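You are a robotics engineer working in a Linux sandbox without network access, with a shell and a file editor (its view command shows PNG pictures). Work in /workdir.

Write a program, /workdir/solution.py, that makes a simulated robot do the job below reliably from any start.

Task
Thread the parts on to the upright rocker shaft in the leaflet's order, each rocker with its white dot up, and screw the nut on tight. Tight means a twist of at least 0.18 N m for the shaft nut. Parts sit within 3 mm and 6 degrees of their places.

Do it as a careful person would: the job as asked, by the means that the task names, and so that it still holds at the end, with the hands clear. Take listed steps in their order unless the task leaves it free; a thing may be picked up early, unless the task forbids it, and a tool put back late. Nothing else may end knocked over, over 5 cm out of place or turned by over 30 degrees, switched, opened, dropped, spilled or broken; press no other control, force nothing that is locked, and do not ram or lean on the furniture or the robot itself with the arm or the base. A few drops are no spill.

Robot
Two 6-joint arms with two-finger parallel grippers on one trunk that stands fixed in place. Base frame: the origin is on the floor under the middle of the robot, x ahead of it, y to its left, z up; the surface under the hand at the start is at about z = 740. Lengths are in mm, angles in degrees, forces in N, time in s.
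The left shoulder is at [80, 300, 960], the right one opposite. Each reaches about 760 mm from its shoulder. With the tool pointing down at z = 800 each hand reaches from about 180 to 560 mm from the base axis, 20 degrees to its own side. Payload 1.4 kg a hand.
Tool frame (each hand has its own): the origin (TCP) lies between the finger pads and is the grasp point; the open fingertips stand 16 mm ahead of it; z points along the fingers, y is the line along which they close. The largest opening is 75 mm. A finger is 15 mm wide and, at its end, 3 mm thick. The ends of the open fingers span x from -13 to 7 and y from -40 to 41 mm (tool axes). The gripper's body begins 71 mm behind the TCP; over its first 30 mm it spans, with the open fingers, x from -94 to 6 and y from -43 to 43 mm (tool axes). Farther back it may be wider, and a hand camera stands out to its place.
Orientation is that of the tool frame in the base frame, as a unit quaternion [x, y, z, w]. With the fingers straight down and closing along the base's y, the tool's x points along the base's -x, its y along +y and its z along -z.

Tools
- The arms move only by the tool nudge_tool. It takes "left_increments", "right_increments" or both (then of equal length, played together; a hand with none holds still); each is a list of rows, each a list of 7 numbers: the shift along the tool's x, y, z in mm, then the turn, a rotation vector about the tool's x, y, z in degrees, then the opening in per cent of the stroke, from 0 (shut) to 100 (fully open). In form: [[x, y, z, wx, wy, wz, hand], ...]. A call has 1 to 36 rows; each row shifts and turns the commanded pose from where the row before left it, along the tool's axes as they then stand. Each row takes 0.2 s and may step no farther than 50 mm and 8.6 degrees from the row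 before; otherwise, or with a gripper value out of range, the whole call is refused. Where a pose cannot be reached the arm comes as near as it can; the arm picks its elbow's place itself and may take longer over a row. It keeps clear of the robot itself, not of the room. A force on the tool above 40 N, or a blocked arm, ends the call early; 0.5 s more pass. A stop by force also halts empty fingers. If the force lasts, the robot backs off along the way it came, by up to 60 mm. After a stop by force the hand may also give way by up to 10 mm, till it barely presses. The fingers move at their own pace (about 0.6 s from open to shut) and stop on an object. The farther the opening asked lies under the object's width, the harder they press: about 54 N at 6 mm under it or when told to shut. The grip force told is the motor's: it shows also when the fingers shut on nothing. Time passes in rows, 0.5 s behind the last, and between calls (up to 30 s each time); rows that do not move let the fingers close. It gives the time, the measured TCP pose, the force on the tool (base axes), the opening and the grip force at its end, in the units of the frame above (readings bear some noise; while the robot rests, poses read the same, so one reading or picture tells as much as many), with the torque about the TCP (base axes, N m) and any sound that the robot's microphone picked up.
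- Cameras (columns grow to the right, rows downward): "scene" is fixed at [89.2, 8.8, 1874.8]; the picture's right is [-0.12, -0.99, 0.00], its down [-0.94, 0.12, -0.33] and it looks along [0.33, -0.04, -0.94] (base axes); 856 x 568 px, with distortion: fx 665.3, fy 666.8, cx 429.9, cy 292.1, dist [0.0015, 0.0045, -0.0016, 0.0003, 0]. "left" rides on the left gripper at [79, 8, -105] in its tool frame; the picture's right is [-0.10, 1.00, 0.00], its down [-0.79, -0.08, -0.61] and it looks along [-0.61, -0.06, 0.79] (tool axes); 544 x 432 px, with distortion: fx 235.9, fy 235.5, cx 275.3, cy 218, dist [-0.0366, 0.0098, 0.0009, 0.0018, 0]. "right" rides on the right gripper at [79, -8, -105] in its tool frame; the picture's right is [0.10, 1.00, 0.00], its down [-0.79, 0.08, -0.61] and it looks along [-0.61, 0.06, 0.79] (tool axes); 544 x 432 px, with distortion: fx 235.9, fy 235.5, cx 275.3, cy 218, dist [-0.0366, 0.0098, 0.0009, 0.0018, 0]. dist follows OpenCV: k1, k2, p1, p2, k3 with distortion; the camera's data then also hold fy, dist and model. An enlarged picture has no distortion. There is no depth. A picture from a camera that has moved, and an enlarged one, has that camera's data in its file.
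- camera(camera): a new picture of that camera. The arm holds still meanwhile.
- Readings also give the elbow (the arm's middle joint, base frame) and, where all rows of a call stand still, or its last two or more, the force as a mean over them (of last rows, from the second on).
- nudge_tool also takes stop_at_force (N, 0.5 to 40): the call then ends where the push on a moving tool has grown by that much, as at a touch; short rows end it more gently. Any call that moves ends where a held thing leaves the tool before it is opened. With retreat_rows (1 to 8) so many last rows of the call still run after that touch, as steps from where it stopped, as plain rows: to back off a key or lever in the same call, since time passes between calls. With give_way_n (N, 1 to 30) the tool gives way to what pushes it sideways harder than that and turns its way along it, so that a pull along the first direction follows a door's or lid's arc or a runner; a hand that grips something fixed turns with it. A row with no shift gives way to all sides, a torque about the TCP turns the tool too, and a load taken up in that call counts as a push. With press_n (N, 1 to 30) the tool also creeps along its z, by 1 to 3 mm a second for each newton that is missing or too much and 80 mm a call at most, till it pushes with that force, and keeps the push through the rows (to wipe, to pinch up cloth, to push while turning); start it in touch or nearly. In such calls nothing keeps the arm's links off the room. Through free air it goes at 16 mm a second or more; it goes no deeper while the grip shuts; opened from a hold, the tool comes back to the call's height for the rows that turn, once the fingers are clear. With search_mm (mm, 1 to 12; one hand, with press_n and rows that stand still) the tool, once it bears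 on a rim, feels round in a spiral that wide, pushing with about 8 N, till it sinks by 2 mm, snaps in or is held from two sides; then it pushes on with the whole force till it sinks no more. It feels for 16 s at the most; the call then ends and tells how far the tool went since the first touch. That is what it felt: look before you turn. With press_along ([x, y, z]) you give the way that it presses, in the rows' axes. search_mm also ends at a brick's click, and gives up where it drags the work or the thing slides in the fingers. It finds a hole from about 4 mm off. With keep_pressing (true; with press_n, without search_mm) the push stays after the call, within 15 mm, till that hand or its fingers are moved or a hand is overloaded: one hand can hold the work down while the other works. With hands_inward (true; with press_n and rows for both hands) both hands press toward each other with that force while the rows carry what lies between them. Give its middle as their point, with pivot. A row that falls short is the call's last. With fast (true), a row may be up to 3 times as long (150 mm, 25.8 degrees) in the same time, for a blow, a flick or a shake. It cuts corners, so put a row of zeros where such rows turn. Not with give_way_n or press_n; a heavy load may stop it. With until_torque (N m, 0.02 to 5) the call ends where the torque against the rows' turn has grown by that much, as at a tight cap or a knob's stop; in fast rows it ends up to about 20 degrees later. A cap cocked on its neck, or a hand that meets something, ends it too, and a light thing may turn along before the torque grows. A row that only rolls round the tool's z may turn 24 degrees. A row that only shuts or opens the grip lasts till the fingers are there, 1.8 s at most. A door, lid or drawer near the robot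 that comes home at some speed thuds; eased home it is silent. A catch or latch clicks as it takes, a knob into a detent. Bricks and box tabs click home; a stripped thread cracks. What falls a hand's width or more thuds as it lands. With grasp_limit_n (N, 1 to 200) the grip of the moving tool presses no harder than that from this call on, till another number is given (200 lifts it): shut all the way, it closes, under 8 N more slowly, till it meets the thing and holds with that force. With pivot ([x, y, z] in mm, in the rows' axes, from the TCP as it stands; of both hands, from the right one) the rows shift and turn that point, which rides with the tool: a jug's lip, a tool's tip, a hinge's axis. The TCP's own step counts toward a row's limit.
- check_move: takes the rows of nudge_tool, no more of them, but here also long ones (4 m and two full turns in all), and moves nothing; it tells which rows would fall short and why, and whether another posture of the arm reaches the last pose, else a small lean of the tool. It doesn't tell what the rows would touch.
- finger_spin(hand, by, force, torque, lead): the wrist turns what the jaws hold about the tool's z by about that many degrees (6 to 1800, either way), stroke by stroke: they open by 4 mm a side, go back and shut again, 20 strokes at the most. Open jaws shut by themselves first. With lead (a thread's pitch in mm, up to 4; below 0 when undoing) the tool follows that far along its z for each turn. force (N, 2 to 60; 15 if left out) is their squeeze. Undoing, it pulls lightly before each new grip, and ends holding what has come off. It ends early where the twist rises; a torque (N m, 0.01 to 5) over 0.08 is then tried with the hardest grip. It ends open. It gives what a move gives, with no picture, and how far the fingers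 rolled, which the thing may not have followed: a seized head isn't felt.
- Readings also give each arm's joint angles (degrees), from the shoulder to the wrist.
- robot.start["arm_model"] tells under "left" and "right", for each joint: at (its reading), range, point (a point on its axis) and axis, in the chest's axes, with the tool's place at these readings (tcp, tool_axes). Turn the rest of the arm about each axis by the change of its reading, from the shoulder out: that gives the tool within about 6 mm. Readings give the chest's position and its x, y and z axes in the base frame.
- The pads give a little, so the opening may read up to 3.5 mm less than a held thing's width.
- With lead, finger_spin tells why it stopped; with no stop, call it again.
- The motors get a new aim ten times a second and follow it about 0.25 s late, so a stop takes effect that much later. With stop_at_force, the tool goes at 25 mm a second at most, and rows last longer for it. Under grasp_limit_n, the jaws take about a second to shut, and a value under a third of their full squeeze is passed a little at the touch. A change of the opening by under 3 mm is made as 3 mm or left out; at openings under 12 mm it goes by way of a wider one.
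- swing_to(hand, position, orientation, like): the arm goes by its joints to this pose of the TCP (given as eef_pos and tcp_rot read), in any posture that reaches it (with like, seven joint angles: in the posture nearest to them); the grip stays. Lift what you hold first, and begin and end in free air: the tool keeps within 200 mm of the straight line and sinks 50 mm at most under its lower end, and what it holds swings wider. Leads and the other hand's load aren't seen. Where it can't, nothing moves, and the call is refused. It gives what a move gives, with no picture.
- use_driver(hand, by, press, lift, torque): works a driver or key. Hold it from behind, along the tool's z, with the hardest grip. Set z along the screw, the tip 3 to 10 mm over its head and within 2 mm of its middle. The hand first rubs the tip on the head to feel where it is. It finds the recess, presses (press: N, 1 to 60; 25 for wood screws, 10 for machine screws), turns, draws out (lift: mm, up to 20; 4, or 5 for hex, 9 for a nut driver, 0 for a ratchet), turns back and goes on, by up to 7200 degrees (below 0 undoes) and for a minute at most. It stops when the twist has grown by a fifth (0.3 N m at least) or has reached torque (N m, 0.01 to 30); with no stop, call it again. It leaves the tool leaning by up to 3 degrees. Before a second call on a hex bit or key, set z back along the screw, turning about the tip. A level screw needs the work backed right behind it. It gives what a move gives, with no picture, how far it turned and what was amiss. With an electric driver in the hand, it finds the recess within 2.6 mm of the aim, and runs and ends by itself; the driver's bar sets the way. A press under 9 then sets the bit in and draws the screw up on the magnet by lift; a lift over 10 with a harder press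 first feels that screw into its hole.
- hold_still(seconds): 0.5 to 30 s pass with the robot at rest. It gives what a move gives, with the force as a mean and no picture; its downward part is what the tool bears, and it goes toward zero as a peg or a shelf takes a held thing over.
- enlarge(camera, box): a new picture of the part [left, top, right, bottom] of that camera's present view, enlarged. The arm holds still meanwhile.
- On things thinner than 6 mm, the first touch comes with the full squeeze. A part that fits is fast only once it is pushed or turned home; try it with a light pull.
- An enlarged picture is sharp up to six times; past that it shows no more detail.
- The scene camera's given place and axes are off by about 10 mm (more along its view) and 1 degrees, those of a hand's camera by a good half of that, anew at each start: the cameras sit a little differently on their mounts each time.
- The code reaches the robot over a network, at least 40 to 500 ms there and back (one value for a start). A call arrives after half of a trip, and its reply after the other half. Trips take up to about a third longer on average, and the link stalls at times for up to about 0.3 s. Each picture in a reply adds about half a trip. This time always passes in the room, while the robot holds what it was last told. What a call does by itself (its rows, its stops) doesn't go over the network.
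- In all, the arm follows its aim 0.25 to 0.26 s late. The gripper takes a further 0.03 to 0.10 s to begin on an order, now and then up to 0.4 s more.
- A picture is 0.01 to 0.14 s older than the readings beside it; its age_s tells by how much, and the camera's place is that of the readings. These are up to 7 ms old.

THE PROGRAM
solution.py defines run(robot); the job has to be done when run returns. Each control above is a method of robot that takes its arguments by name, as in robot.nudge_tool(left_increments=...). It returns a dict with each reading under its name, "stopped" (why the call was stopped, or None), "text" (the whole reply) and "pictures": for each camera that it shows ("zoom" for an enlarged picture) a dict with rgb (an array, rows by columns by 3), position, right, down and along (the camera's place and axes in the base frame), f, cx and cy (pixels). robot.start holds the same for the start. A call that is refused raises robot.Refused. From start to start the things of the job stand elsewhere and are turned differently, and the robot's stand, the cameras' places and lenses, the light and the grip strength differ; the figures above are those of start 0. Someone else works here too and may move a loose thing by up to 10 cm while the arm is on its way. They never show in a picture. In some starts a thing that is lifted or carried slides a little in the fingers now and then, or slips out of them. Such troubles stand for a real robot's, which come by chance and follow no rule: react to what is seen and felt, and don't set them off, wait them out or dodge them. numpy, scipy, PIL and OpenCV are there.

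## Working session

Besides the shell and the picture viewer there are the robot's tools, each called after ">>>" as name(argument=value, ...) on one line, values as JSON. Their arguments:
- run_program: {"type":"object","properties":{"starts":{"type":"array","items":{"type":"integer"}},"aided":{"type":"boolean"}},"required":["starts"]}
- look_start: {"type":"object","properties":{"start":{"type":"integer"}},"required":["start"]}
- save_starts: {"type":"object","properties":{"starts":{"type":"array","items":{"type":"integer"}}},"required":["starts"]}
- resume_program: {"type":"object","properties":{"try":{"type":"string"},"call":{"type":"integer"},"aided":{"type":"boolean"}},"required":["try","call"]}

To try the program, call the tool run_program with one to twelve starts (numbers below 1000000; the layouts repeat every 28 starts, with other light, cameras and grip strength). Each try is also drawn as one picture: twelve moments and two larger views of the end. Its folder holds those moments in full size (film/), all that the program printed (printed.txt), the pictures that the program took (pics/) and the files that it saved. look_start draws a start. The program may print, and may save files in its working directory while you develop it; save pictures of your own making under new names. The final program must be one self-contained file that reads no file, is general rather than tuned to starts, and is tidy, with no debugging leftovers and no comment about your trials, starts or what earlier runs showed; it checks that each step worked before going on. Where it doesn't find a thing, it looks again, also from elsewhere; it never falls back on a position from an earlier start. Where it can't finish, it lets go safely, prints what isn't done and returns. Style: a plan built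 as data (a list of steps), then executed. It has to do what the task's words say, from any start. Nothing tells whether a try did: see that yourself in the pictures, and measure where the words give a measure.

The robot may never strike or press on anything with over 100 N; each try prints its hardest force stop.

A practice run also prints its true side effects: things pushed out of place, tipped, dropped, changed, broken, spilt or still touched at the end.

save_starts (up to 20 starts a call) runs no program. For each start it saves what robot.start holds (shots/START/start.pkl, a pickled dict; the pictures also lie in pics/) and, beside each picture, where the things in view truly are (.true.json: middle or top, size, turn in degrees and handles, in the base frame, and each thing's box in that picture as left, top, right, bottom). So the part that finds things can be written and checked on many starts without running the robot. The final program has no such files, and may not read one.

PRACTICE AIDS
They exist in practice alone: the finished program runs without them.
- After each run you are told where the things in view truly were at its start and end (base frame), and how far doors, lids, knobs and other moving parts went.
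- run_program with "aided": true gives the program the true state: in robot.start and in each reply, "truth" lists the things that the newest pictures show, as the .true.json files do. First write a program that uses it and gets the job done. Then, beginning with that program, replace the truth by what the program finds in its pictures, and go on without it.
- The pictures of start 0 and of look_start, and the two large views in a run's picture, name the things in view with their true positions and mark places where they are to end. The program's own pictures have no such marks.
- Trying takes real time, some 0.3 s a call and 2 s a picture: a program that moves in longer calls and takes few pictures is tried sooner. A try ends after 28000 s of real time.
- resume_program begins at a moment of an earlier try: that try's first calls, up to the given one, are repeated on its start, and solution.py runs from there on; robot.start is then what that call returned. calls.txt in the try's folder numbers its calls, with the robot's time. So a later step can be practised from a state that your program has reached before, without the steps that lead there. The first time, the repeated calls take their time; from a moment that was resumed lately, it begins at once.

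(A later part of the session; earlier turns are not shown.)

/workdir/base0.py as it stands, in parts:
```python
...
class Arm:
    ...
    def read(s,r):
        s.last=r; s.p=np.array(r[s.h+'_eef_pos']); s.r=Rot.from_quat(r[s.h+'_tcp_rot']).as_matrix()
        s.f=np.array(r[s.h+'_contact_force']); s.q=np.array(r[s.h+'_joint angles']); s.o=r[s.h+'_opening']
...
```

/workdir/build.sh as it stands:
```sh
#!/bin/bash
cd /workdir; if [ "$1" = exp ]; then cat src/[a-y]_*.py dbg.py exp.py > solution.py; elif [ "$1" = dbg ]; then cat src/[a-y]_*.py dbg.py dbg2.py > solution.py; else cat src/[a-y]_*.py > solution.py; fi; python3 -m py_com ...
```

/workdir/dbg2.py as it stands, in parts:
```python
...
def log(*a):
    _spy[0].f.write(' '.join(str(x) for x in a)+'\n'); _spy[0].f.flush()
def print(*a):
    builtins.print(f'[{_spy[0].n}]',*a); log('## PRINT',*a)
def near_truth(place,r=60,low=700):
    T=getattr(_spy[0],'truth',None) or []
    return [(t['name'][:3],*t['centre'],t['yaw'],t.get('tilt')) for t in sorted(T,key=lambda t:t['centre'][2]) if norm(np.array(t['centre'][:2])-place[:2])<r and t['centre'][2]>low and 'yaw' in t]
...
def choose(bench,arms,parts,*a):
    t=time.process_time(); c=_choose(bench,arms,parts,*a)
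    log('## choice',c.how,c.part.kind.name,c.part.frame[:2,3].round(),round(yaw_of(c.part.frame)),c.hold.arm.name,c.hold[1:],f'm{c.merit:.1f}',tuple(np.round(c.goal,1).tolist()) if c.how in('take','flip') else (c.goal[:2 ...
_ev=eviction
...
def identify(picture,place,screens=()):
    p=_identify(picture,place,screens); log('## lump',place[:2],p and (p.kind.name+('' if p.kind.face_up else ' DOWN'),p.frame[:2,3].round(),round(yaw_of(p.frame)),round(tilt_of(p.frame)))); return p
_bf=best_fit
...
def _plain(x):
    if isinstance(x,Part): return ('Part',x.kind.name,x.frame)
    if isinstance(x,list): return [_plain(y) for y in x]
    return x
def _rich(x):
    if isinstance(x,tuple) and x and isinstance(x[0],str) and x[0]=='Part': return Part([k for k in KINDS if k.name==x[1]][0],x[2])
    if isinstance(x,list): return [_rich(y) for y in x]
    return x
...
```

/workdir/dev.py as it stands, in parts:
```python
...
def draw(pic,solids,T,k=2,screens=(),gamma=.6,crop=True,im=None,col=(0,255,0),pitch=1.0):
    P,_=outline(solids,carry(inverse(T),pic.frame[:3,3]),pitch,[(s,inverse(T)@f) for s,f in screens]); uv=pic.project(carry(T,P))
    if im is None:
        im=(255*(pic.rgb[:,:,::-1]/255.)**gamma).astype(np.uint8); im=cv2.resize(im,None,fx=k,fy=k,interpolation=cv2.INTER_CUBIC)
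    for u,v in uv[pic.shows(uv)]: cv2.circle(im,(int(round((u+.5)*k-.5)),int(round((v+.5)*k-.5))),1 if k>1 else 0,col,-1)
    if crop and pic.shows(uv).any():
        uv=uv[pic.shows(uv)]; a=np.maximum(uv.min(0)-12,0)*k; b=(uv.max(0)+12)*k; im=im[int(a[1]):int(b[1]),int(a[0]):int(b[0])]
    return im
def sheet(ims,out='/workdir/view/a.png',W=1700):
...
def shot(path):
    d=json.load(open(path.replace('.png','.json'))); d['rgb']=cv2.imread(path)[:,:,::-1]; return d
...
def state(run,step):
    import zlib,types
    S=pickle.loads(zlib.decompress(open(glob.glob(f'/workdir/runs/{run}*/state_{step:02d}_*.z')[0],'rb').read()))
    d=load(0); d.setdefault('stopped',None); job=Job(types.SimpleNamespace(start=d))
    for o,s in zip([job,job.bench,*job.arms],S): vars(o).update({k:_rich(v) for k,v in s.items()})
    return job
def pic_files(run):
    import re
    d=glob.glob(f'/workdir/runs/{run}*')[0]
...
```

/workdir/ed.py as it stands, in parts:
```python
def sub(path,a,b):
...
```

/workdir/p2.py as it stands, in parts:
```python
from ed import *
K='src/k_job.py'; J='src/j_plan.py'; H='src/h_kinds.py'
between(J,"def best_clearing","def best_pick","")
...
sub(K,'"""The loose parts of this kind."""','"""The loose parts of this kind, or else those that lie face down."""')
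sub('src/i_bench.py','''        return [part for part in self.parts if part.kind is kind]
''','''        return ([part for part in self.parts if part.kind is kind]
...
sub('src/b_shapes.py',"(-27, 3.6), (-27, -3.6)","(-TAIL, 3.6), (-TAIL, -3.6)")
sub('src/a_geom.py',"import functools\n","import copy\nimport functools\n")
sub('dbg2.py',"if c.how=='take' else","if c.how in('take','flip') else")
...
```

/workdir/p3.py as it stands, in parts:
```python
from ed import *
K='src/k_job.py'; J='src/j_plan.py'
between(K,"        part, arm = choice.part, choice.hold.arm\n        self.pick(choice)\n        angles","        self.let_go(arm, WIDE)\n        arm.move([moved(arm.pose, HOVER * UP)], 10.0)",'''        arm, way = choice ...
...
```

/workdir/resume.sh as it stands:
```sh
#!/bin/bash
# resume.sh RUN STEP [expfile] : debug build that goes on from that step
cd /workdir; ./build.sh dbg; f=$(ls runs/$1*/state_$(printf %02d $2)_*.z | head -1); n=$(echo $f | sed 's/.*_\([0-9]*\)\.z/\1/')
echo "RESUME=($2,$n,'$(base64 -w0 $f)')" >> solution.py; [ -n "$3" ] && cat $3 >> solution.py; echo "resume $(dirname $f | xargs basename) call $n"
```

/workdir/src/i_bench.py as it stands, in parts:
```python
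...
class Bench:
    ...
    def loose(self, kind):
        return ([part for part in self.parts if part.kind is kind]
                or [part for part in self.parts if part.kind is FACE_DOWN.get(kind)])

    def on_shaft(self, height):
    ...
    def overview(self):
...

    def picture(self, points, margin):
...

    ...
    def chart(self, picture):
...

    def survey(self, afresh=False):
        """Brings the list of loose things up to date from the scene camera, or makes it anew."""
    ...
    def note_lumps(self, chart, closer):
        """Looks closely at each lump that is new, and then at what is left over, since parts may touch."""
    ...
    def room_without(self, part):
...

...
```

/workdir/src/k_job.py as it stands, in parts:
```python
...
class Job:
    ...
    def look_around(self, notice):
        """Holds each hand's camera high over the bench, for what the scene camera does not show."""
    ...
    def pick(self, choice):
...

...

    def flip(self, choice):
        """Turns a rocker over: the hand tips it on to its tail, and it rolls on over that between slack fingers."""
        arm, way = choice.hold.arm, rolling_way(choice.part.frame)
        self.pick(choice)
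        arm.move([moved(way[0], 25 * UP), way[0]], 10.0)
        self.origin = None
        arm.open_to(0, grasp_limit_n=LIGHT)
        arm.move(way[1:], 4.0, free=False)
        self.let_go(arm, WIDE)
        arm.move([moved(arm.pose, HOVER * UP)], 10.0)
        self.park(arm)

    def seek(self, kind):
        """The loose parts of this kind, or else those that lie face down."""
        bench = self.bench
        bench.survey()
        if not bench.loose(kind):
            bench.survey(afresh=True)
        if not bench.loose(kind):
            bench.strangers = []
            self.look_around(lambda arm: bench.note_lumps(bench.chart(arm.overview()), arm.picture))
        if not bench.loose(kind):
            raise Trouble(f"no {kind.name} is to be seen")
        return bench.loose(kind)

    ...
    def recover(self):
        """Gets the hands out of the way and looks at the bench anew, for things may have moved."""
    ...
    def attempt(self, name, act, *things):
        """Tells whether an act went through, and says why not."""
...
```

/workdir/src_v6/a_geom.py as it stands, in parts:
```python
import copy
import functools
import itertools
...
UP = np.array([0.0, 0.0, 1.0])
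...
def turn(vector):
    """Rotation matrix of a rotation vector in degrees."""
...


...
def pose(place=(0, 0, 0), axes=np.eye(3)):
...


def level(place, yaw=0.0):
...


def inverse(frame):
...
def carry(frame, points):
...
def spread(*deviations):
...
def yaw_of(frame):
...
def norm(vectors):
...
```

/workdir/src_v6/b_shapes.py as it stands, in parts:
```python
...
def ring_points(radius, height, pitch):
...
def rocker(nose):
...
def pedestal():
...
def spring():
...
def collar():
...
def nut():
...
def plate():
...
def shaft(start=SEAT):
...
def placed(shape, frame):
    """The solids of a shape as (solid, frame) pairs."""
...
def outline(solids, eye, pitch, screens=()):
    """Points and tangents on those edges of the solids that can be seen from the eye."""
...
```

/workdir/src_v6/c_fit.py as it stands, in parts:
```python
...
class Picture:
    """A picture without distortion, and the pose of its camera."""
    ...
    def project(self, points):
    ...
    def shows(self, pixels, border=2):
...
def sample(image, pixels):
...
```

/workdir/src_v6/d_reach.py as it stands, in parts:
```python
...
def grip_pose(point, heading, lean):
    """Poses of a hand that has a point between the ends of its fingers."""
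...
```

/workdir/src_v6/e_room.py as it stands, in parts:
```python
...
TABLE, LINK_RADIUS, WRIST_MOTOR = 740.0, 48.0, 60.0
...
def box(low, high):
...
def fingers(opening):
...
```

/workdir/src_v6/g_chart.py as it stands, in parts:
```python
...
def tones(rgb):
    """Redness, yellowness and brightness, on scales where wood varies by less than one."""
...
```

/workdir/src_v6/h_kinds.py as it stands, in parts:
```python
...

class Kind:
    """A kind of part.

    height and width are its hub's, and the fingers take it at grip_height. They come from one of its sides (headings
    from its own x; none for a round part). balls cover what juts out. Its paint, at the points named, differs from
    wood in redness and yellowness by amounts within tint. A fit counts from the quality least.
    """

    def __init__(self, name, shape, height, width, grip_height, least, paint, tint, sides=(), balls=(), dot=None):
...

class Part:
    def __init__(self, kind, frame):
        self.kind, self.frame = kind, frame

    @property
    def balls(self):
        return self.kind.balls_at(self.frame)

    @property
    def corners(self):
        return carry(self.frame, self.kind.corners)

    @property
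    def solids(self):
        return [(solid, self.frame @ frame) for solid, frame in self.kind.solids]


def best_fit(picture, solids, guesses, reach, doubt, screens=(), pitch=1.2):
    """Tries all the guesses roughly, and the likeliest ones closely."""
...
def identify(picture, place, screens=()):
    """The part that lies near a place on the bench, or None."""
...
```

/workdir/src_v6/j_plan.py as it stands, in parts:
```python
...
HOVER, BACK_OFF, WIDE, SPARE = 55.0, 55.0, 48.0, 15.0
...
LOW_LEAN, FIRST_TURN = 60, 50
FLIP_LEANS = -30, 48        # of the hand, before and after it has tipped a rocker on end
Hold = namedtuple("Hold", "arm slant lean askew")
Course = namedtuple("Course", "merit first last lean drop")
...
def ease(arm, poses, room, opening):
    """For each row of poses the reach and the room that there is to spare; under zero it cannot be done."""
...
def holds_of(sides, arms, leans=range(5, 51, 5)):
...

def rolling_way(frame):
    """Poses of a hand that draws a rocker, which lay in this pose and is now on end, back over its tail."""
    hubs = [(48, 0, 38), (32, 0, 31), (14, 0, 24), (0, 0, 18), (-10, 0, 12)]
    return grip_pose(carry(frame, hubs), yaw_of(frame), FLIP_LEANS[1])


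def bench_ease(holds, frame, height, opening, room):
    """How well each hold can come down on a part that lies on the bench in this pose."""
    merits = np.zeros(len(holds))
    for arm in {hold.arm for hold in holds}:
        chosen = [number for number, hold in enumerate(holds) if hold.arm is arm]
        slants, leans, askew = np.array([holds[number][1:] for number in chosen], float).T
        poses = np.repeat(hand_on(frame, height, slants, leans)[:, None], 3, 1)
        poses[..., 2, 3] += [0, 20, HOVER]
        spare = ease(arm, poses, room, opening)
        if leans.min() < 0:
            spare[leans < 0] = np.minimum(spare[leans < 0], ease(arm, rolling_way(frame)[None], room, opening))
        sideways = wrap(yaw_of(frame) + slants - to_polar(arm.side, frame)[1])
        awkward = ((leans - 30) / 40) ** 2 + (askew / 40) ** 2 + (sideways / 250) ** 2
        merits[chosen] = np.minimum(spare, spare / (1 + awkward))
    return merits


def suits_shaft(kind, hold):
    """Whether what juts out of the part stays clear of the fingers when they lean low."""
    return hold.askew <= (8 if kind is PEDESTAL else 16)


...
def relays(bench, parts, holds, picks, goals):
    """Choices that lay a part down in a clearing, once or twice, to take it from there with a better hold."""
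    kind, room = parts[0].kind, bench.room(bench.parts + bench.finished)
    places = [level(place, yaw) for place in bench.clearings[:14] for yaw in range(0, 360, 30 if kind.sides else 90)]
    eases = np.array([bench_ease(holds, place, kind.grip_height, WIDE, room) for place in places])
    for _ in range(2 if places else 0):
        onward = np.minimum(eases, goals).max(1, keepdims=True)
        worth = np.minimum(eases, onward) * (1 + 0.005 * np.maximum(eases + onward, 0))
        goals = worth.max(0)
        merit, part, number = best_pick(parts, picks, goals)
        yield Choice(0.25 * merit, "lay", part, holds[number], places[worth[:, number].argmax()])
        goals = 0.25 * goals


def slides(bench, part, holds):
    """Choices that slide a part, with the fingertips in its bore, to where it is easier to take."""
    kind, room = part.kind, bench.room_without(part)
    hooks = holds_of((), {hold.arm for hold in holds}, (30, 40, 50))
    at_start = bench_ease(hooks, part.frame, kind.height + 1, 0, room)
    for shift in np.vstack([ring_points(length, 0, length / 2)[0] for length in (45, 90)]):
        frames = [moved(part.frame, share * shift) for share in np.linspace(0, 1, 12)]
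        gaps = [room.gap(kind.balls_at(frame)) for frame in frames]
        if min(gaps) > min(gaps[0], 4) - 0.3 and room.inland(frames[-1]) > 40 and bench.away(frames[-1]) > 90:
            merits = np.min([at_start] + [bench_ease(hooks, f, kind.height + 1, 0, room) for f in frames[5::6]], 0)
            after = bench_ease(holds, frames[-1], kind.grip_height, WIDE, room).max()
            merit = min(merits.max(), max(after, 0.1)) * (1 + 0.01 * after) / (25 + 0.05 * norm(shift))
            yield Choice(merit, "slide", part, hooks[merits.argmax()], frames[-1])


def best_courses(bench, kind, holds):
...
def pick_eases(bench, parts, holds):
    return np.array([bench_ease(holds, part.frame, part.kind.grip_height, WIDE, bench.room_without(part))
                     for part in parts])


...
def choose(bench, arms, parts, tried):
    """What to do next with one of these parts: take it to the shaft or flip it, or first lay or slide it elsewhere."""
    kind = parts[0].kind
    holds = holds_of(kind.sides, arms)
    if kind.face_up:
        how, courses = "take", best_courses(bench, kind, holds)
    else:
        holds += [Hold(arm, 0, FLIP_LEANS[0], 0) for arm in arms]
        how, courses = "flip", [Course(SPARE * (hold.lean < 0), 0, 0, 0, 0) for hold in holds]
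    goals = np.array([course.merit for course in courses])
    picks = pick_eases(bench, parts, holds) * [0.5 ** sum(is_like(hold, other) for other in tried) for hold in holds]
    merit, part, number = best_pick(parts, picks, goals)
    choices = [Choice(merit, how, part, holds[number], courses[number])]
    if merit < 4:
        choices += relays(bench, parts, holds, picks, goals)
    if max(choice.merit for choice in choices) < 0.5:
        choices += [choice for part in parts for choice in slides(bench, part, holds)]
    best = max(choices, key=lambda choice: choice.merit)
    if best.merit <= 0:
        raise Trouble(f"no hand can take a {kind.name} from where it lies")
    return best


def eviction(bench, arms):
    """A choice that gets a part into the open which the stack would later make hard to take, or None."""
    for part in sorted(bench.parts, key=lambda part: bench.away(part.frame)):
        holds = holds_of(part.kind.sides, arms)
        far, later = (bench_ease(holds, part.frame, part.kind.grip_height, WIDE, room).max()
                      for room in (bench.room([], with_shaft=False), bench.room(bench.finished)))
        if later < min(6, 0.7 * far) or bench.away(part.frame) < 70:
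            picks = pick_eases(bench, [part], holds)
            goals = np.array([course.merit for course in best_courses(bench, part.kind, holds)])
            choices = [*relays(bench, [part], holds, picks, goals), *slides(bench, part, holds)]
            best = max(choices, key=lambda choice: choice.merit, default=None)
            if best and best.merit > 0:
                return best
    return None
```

```bash
cd /workdir && python3 - <<'E'
from ed import sub, between
import re
p='src/h_kinds.py'; s=open(p).read()
a=s.index('class Kind:'); b=s.index('class Part:')
s=s[:a]+'''# How a part may come to lie when it falls: the pose of its shape, and how a hand rolls it over from there. The hand
# comes from one of the slants with the first lean, and takes the hub through places (ahead, up) with the last lean.
Tumble = namedtuple("Tumble", "frame slants first_lean last_lean hubs")
FACE_DOWN = Tumble(pose(14 * UP, turn([180, 0, 0])), [0], -30, 48, [(48, 38), (32, 31), (14, 24), (0, 18), (-10, 12)])
ON_FOOT = Tumble(pose((-9, 0, 32), np.roll(np.eye(3), 1, 0)), [0, 180], 50, 15, [(18, 31), (28, 23), (36, 12)])


class Kind:
    """A kind of part, the right way up or after a tumble.

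    height and width are its hub's, and the fingers take it at grip_height. They come from one of its sides (headings
    from its own x; none for a round part). balls cover what juts out. Its paint, at the points named, differs from
    wood in redness and yellowness by amounts within tint. A fit counts from the quality least.
    """

    def __init__(self, name, shape, height, width, grip_height, least, paint, tint, sides=(), balls=(), dot=None,
                 tumble=None):
        self.name, self.height, self.width, self.grip_height = name, height, width, grip_height
        self.solids = placed(shape, tumble.frame if tumble else np.eye(4))
        self.least, self.sides, self.dot, self.tumble = least, sides, dot, tumble
        self.paint, self.tint = np.array(paint, float), np.array(tint, float)
        self.balls = np.array([(0, 0, height / 2, width / 2 + 1), *balls], float)
        lows, highs = self.balls[:, :2] - self.balls[:, 3:], self.balls[:, :2] + self.balls[:, 3:]
        self.corners = box((*lows.min(0), 0), (*highs.max(0), height)).corners

    def balls_at(self, frame):
        return np.c_[carry(frame, self.balls[:, :3]), self.balls[:, 3]]

    def looks_right(self, picture, fit):
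        """Whether the paint and the dot agree with a fit. Where glare hides a metal's tint, a closer fit has to do."""
        wood = tone_at(picture, fit.frame[:3, 3] * [1, 1, 0] + TABLE * UP + ring_points(48, 0, 5)[0])
        paint = tone_at(picture, carry(fit.frame, self.paint))
        tint = (paint - wood)[:2]
        tinted = ((tint > self.tint[:, 0]) & (tint < self.tint[:, 1])).all()
        if self.dot:
            contrast = tone_at(picture, carry(fit.frame, self.dot + ring_points(1.5, 0, 1)[0])) - paint
            return tinted and (self.tumble is None) == (contrast[2] > 0.2 and norm(contrast) > 1.4)
        return tinted or (paint[2] - wood[2] > 0.35 and fit.quality > self.least + 0.2)


def tone_at(picture, points):
    return np.median(tones(sample(picture.rgb, picture.project(points))), 0)


def rocker_kinds(name, nose, tint):
    paint = [(-14, 3, 12), (-14, -3, 12), (-18, 0, 12), (-17, 3, 12), (-17, -3, 12)]
    balls = [(18, 0, 7, 9), (nose, 0, 7, 8), (-26, 6, 7, 8), (-26, -6, 7, 8)]
    return [Kind(name, rocker(nose), 14, 25, 9.5, 0.45, paint, tint, (0, 180), balls, (12 + nose * 0.22, 0.4, 12), lie)
            for lie in (None, FACE_DOWN)]


GREY = [(-3.4, 0.2), (-3.2, -0.7)]
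INLET, FALLEN_INLET = rocker_kinds("blue inlet rocker", 32, [(-20, -1.4), (-20, -1.8)])
EXHAUST, FALLEN_EXHAUST = rocker_kinds("red exhaust rocker", 36, [(0.2, 20), (-4, 0.5)])
PEDESTAL = Kind("pedestal", pedestal(), 18, 27.2, 13.5, 0.32, [(x, y, 18) for x in (-5, 0, 5) for y in (-17, -22)],
                GREY, (90, -90), [(x, -26, 9, 10) for x in (-17, 0, 17)])
FALLEN_PEDESTAL = Kind("pedestal", pedestal(), 45.6, 27.2, 30, 0.5, [(x, y, 44) for x in (-5, 0, 5) for y in (-7, 7)],
                       GREY, (0, 180), [(0, 0, 33, 14), (0, -15, 5, 11), (0, 15, 5, 11)], tumble=ON_FOOT)
SPRING = Kind("spring", spring(), 20, 21.3, 13.5, 0.40, ring_points(9, 19.5, 4)[0], [(-30, -1.8), (-1.4, 9)])
COLLAR = Kind("collar", collar(), 8, 25.8, 7.3, 0.68, ring_points(10.2, 8, 4)[0], GREY)
NUT = Kind("nut", nut(), 14, 28.6, 10.3, 0.42, ring_points(10, 14, 4)[0], [(-3, 3), (1.0, 20)])
KINDS = [INLET, EXHAUST, PEDESTAL, SPRING, COLLAR, NUT, FALLEN_INLET, FALLEN_EXHAUST, FALLEN_PEDESTAL]
ORDER = [INLET, PEDESTAL, EXHAUST, SPRING] * 2 + [INLET, PEDESTAL, EXHAUST, COLLAR]     # as the leaflet has it


'''+s[b:]
open(p,'w').write(s)
sub('src/a_geom.py','import copy\n','')
sub('src/i_bench.py','''        return ([part for part in self.parts if part.kind is kind]
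                or [part for part in self.parts if part.kind is FACE_DOWN.get(kind)])
''','''        """The loose parts of this kind that lie the right way up, or else those that don't."""
        parts = [part for part in self.parts if part.kind.name == kind.name]
        return [part for part in parts if part.kind is kind] or parts
''')
p='src/j_plan.py'
sub(p,'''FLIP_LEANS = -30, 48        # of the hand, before and after it has tipped a rocker on end
''','')
sub(p,'''def rolling_way(frame):
    """Poses of a hand that draws a rocker, which lay in this pose and is now on end, back over its tail."""
    hubs = [(48, 0, 38), (32, 0, 31), (14, 0, 24), (0, 0, 18), (-10, 0, 12)]
    return grip_pose(carry(frame, hubs), yaw_of(frame), FLIP_LEANS[1])
''','''def rolls(tumble, hold):
    """Whether a part can be rolled over with this hold after a tumble."""
    return tumble is not None and hold.slant in tumble.slants and hold.lean == tumble.first_lean


def rolling_way(part, hold):
    """The poses of a hand that has tipped a fallen part up and now rolls it over."""
    tumble, heading = part.kind.tumble, yaw_of(part.frame) + hold.slant
    hubs = carry(level(part.frame[:3, 3], heading), [(ahead, 0, up) for ahead, up in tumble.hubs])
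    return grip_pose(hubs, heading, tumble.last_lean)
''')
sub(p,'''        if leans.min() < 0:
            spare[leans < 0] = np.minimum(spare[leans < 0], ease(arm, rolling_way(frame)[None], room, opening))
''','')
sub(p,'''def suits_shaft(kind, hold):''','''def grip_ease(holds, part, room):
    """How well each hold can take a part from the bench and, where it is meant to, roll it over."""
    merits = bench_ease(holds, part.frame, part.kind.grip_height, WIDE, room)
    for number, hold in enumerate(holds):
        if rolls(part.kind.tumble, hold):
            merits[number] = min(merits[number], ease(hold.arm, rolling_way(part, hold)[None], room, WIDE)[0])
    return merits


def suits_shaft(kind, hold):''')
sub(p,"eases = np.array([bench_ease(holds, place, kind.grip_height, WIDE, room) for place in places])","eases = np.array([grip_ease(holds, Part(kind, place), room) for place in places])")
sub(p,"after = bench_ease(holds, frames[-1], kind.grip_height, WIDE, room).max()","after = grip_ease(holds, Part(kind, frames[-1]), room).max()")
sub(p,'''    return np.array([bench_ease(holds, part.frame, part.kind.grip_height, WIDE, bench.room_without(part))
                     for part in parts])''','''    return np.array([grip_ease(holds, part, bench.room_without(part)) for part in parts])''')
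sub(p,'''    """What to do next with one of these parts: take it to the shaft or flip it, or first lay or slide it elsewhere."""
    kind = parts[0].kind
    holds = holds_of(kind.sides, arms)
    if kind.face_up:
        how, courses = "take", best_courses(bench, kind, holds)
    else:
        holds += [Hold(arm, 0, FLIP_LEANS[0], 0) for arm in arms]
        how, courses = "flip", [Course(SPARE * (hold.lean < 0), 0, 0, 0, 0) for hold in holds]
''','''    """What to do next with one of these parts: take it to the shaft, roll it over, or lay or slide it elsewhere."""
    kind = parts[0].kind
    holds = holds_of(kind.sides, arms)
    if kind.tumble:
        holds += [Hold(arm, slant, kind.tumble.first_lean, 0) for arm in arms for slant in kind.tumble.slants]
        how, courses = "roll", [Course(SPARE * rolls(kind.tumble, hold), 0, 0, 0, 0) for hold in holds]
    else:
        how, courses = "take", best_courses(bench, kind, holds)
''')
sub(p,'''        far, later = (bench_ease(holds, part.frame, part.kind.grip_height, WIDE, room).max()
                      for room in (bench.room([], with_shaft=False), bench.room(bench.finished)))''','''        far = grip_ease(holds, part, bench.room([], with_shaft=False)).max()
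        later = grip_ease(holds, part, bench.room(bench.finished)).max()''')
p='src/k_job.py'
sub(p,'''    def flip(self, choice):
        """Turns a rocker over: the hand tips it on to its tail, and it rolls on over that between slack fingers."""
        arm, way = choice.hold.arm, rolling_way(choice.part.frame)
        self.pick(choice)
''','''    def roll(self, choice):
        """Turns a fallen part over: the hand tips it on to an edge, and it rolls over that between slack fingers."""
        self.pick(choice)
        arm, way = choice.hold.arm, rolling_way(choice.part, choice.hold)
''')
sub(p,'"""The loose parts of this kind, or else those that lie face down."""','"""The loose parts of this kind; where none shows, it looks again, and then with the hands\' cameras."""')
sub('dbg2.py',"c.how in('take','flip')","c.how in('take','roll')")
sub('dbg2.py',"('' if p.kind.face_up else ' DOWN')","(' FALLEN' if p.kind.tumble else '')")
sub('dbg2.py',"return ('Part',x.kind.name,x.frame)","return ('Part',x.kind.name,x.frame,bool(x.kind.tumble))")
for f in('dbg2.py','dev.py'): sub(f,"if k.name==x[1]][0],x[2])","if k.name==x[1]][-1 if len(x)>3 and x[3] else 0],x[2])")
E
./build.sh dbg; cat t75.py | head -40; grep -n "lump" runs/045*/log.txt | sed -n '28,40p' | cut -c1-150
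```

```text
from dev import *
import re
from multiprocessing import Pool
def samples(d):
    run=d[5:]; out=[]
    try: F=pic_files(run); b=state(run,int(sorted(glob.glob(d+'/state_*'))[-1].split('_')[-2])).bench
    except Exception as e: return out
    n=0; cam='scene'
    for l in open(d+'/log.txt'):
        m=re.match(r"(\d+) enlarge \{'camera': '(\w+)'",l)
        if m: n=int(m[1]); cam=m[2]
        m=re.match(r"## lump .*\('(blue|red)[^']*', array\(\[\s*(\S+),\s*(\S+)\]\), (-?\d+)",l)
        if m and cam=='scene' and n in F:
            p=Picture(shot(F[n])); p.frame=b.correction@p.frame; kind=INLET if m[1]=='blue' else EXHAUST; f=level([float(m[2]),float(m[3]),740],float(m[4]))
            q=[]
            for k in (kind,FACE_DOWN[kind]):
                fit=best_fit(p,k.solids,[f],4,spread(20,20,0,0,0,20)); q.append(fit.quality)
                if k is kind: up=fit
            paint=tone_at(p,carry(up.frame,kind.paint)); dot=tone_at(p,carry(up.frame,kind.dot+ring_points(1.5,0,1)[0]))
            near=tone_at(p,carry(up.frame,kind.dot+np.array([(s*5.2,t*2,0) for s in(1,-1) for t in(-1,0,1)])))
            sp=refine([p],placed([Spot(3.6,pose(kind.dot))],np.eye(4)),up.frame,spread(.3,.3,0,0,0,0)+1e-6*np.eye(6),pitch=.5,reaches=(2,2)).quality
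            uv=p.project(carry(up.frame,[0,0,10])).astype(int); r=int(45*p.scale(up.frame[:3,3])); im=cv2.resize(np.pad(p.rgb,((r,r),(r,r),(0,0)))[uv[1]:uv[1]+2*r,uv[0]:uv[0]+2*r,::-1],(200,200))
            out.append((run,n,m[1],run=='041_start205' and m[1]=='blue',q,dot-paint,dot-near,sp,im))
    return out
if __name__=='__main__':
    R=sum(Pool(8).map(samples,sorted(glob.glob('runs/03[1-7]*'))+['runs/041_start205']),[]); pickle.dump(R,open('dots.pkl','wb'))
236:## lump [ 484. -130.] ('nut', array([ 483., -130.]), -3, 0)
238:## lump [ 526. -536.] None
240:## lump [ 516. -458.] None
242:## lump [ 330. -462.] None
244:## lump [ 576. -386.] None
246:## lump [350.  34.] ('collar', array([324.,  22.]), -3, 0)
248:## lump [336.  52.] ('collar', array([324.,  22.]), 0, 0)
254:## lump [330.  54.] None
255:## lump [350.  20.] None
260:## lump [ 262. -376.] None
261:## lump [ 296. -376.] None
266:## lump [ 532. -552.] None
268:## lump [350.  36.] ('pedestal', array([322.,  28.]), 97, 0)
```

```bash
cd /workdir && nproc && cat > t77.py <<'E'
from dev import *
import re
from multiprocessing import Pool
def samples(d):
    run=d[5:]; out=[]
    try: F=pic_files(run); b=state(run,int(sorted(glob.glob(d+'/state_*'))[-1].split('_')[-2]) if glob.glob(d+'/state_*') else 0).bench
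    except Exception as e:
        b=state('037_'+run[4:],4).bench
    n=0; cam='scene'; done=set()
    for l in open(d+'/log.txt'):
        m=re.match(r"(\d+) enlarge \{'camera': '(\w+)'",l)
        if m: n=int(m[1]); cam=m[2]
        m=re.match(r"## lump \[\s*(\S+)\s+(\S+)\s*\] (.*)",l)
        if m and cam=='scene' and n in F:
            place=np.array([float(m[1]),float(m[2]),740]); key=(m[1],m[2])
            if key in done: continue
            done.add(key)
            p=Picture(shot(F[n])); p.frame=b.correction@p.frame; k=FALLEN_PEDESTAL; scr=placed(shaft(),b.plate)
            fit=best_fit(p,k.solids,[level(place,y) for y in range(0,360,10)],25,spread(20,20,0,0,0,20),scr)
            ok=k.looks_right(p,fit); new=None
            if ok and fit.quality>0.4:
                new=identify(p,place,scr); new=new and (new.kind.name,bool(new.kind.tumble))
            out.append((run,n,place[:2],m[3][:40],fit.quality,ok,new,draw(p,k.solids,fit.frame,k=1) if fit.quality>.4 else None))
    return out
if __name__=='__main__':
    R=sum(Pool(8).map(samples,sorted(glob.glob('runs/03[5-7]*'))+['runs/045_start205','runs/046_start199'],1),[]); pickle.dump(R,open('foot.pkl','wb'))
    print(len(R)); S=sorted([r for r in R if r[5]],key=lambda r:-r[4])[:24]
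    for r in S: print(r[:4],round(r[4],2),r[6])
    sheet([r[7] for r in S if r[7] is not None])
E
time python3 t77.py
```

```text
2
677
('045_start205', 528, array([350.,  34.]), "('collar', array([324.,  22.]), -3, 0)") 0.82 ('pedestal', True)
('045_start205', 590, array([342.,  40.]), "('collar', array([324.,  22.]), -3, 0)") 0.79 ('pedestal', True)
('046_start199', 637, array([382., -36.]), 'None') 0.78 ('pedestal', True)
('045_start205', 523, array([342.,  38.]), "('collar', array([324.,  22.]), 1, 0)") 0.77 ('pedestal', True)
('046_start199', 663, array([380., -36.]), 'None') 0.76 ('pedestal', True)
('045_start205', 595, array([338.,  50.]), "('collar', array([324.,  22.]), -3, 0)") 0.73 ('pedestal', True)
('045_start205', 529, array([336.,  52.]), "('collar', array([324.,  22.]), 1, 0)") 0.71 ('pedestal', True)
('035_start86', 14, array([436., 176.]), "('pedestal', array([433., 176.]), 29, 0)") 0.51 ('pedestal', False)
('037_start209', 13, array([488., 244.]), "('pedestal', array([484., 243.]), 29, 0)") 0.5 ('pedestal', False)
('036_start109', 8, array([ 614., -116.]), "('pedestal', array([ 612., -112.]), -25,") 0.49 ('pedestal', False)
('037_start211', 10, array([356., 116.]), "('blue inlet rocker', array([354., 114.]") 0.47 ('blue inlet rocker', False)
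('037_start211', 296, array([ 336., -294.]), "('red exhaust rocker', array([ 336., -29") 0.46 ('red exhaust rocker', False)
('037_start203', 7, array([ 582., -128.]), "('pedestal', array([ 580., -126.]), -34,") 0.45 ('pedestal', False)
('035_start94', 9, array([300., 180.]), "('blue inlet rocker', array([298., 179.]") 0.44 ('blue inlet rocker', False)
('036_start109', 21, array([ 504., -176.]), "('blue inlet rocker', array([ 511., -151") 0.42 ('blue inlet rocker', False)
('036_start109', 346, array([578.,  34.]), "('blue inlet rocker', array([576.,  33.]") 0.4 None
('035_start86', 200, array([274., -22.]), "('blue inlet rocker', array([273., -22.]") 0.4 None
('037_start211', 424, array([ 610., -176.]), "('pedestal', array([ 606., -193.]), 170,") 0.39 None
('037_start209', 425, array([292.,  14.]), "('pedestal', array([290.,  14.]), 0, 0)") 0.39 None
('036_start110', 521, array([464., -52.]), "('red exhaust rocker', array([463., -53.") 0.39 None
('035_start86', 12, array([ 294., -124.]), "('pedestal', array([ 292., -123.]), 144,") 0.39 None
('035_start96', 402, array([416., 146.]), "('blue inlet rocker', array([414., 145.]") 0.38 None
('037_start203', 15, array([310.,  32.]), "('blue inlet rocker', array([308.,  31.]") 0.38 None
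('037_start197', 424, array([ 366., -156.]), "('blue inlet rocker', array([ 363., -155") 0.38 None
real	2m58.757s
user	5m32.388s
sys	0m5.243s
```

View /workdir/view/a.png

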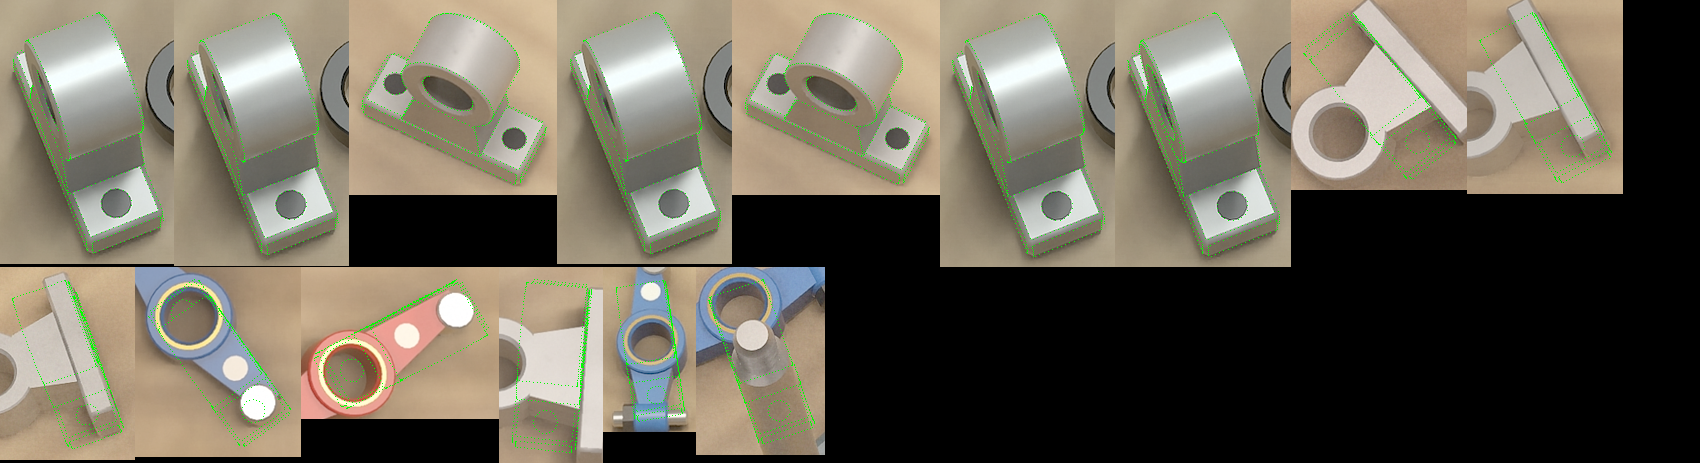

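```bash
cd /workdir && python3 - <<'E'
from ed import sub
sub('src/h_kinds.py','45.6, 27.2, 30, 0.5, [(x, y, 44) for x in (-5, 0, 5) for y in (-7, 7)],','45.6, 27.2, 30, 0.55, [(x, y, 44) for x in (-5, 0, 5) for y in (-7, 7)],')
E
./resume.sh 045 22; sed -n '500,508p' runs/045_start205/calls.txt | cut -c1-120
```

```text
resume 045_start205 call 504
500 1113.9 s nudge_tool
501 1116.2 s nudge_tool
502 1122.6 s nudge_tool
503 1122.9 s camera
504 1123.4 s enlarge
505 1124.3 s camera
506 1126.0 s nudge_tool
507 1134.3 s nudge_tool
508 1135.9 s nudge_tool
```

>>> resume_program(try="045_start205", call=504, aided=true)

```text
start 205: the program ran to its end; ended at 2288 s after 395 calls; force stops 0; side effects: none; picture: runs/047_start205/film.png
truly, at the start (base frame, mm): inlet rocker middle [436.0, -27.0, 747.0], turned -11.0 degrees; shaft pedestal middle [424.0, 88.0, 749.0], turned 128.0 degrees; exhaust rocker middle [302.0, -415.0, 747.0], turned -175.0 degrees; spacer spring middle [413.0, -231.0, 750.0], turned -126.0 degrees; inlet rocker middle [328.0, 109.0, 747.0], turned -30.0 degrees; shaft pedestal middle [530.0, -5.0, 749.0], turned -129.0 degrees; exhaust rocker middle [625.0, -350.0, 747.0], turned -175.0 degrees; spacer spring middle [275.0, -120.0, 750.0], turned 34.0 degrees; inlet rocker middle [433.0, -298.0, 747.0], turned 54.0 degrees; shaft pedestal middle [531.0, 105.0, 749.0], turned -73.0 degrees; exhaust rocker middle [260.0, -257.0, 747.0], turned -58.0 degrees; end collar middle [336.0, 9.0, 744.0], turned 131.0 degrees; shaft nut middle [498.0, -144.0, 747.0], turned 81.0 degrees; new nozzle middle [435.0, -480.0, 767.0], turned 90.0 degrees; new spacer middle [345.0, -480.0, 746.0], turned 90.0 degrees; rusty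 spacer middle [535.0, -480.0, 746.0], turned 90.0 degrees
truly, at the end (base frame, mm): inlet rocker middle [482.0, -9.0, 747.0], turned -26.0 degrees; shaft pedestal middle [396.0, -111.0, 911.0], turned -85.0 degrees; exhaust rocker middle [405.0, -114.0, 875.0], turned -88.0 degrees; spacer spring middle [405.0, -110.0, 826.0], turned -153.0 degrees; inlet rocker middle [406.0, -113.0, 843.0], turned -88.0 degrees; shaft pedestal middle [396.0, -110.0, 859.0], turned -90.0 degrees; exhaust rocker middle [625.0, -350.0, 747.0], turned -175.0 degrees; spacer spring middle [405.0, -110.0, 892.0], turned -54.0 degrees; inlet rocker middle [406.0, -112.0, 777.0], turned -89.0 degrees; shaft pedestal middle [396.0, -110.0, 793.0], turned -90.0 degrees; exhaust rocker middle [406.0, -114.0, 809.0], turned -89.0 degrees; end collar middle [336.0, 9.0, 744.0], turned 131.0 degrees; shaft nut middle [498.0, -144.0, 747.0], turned 81.0 degrees; new spacer middle [345.0, -480.0, 746.0], turned 90.0 degrees; right spares cupboard door middle [479.0, 538.0, 920.0], turned to 0.0 degrees (shut 0.0, open 105.0); new nozzle middle [435.0, -480.0, 767.0], turned 90.0 degrees
truly, parts that move: right spares cupboard door turns from 0 (shut) to 105 (open) degrees: 0 at the start, 0 to 0 on the way, 0 at the end
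[575] thread on a pedestal: the pedestal is not where it lay
[627] thread on a pedestal: the pedestal is not where it lay
[679] thread on a pedestal: the pedestal is not where it lay
[733] thread on a pedestal: the pedestal is not where it lay
[783] thread on a pedestal: no hand can take a pedestal from where it lies
[835] thread on a pedestal: the pedestal is not where it lay
[888] thread on a pedestal: no hand can take a pedestal from where it lies
[899] Not done thread on a pedestal
[899] cpu 705
```

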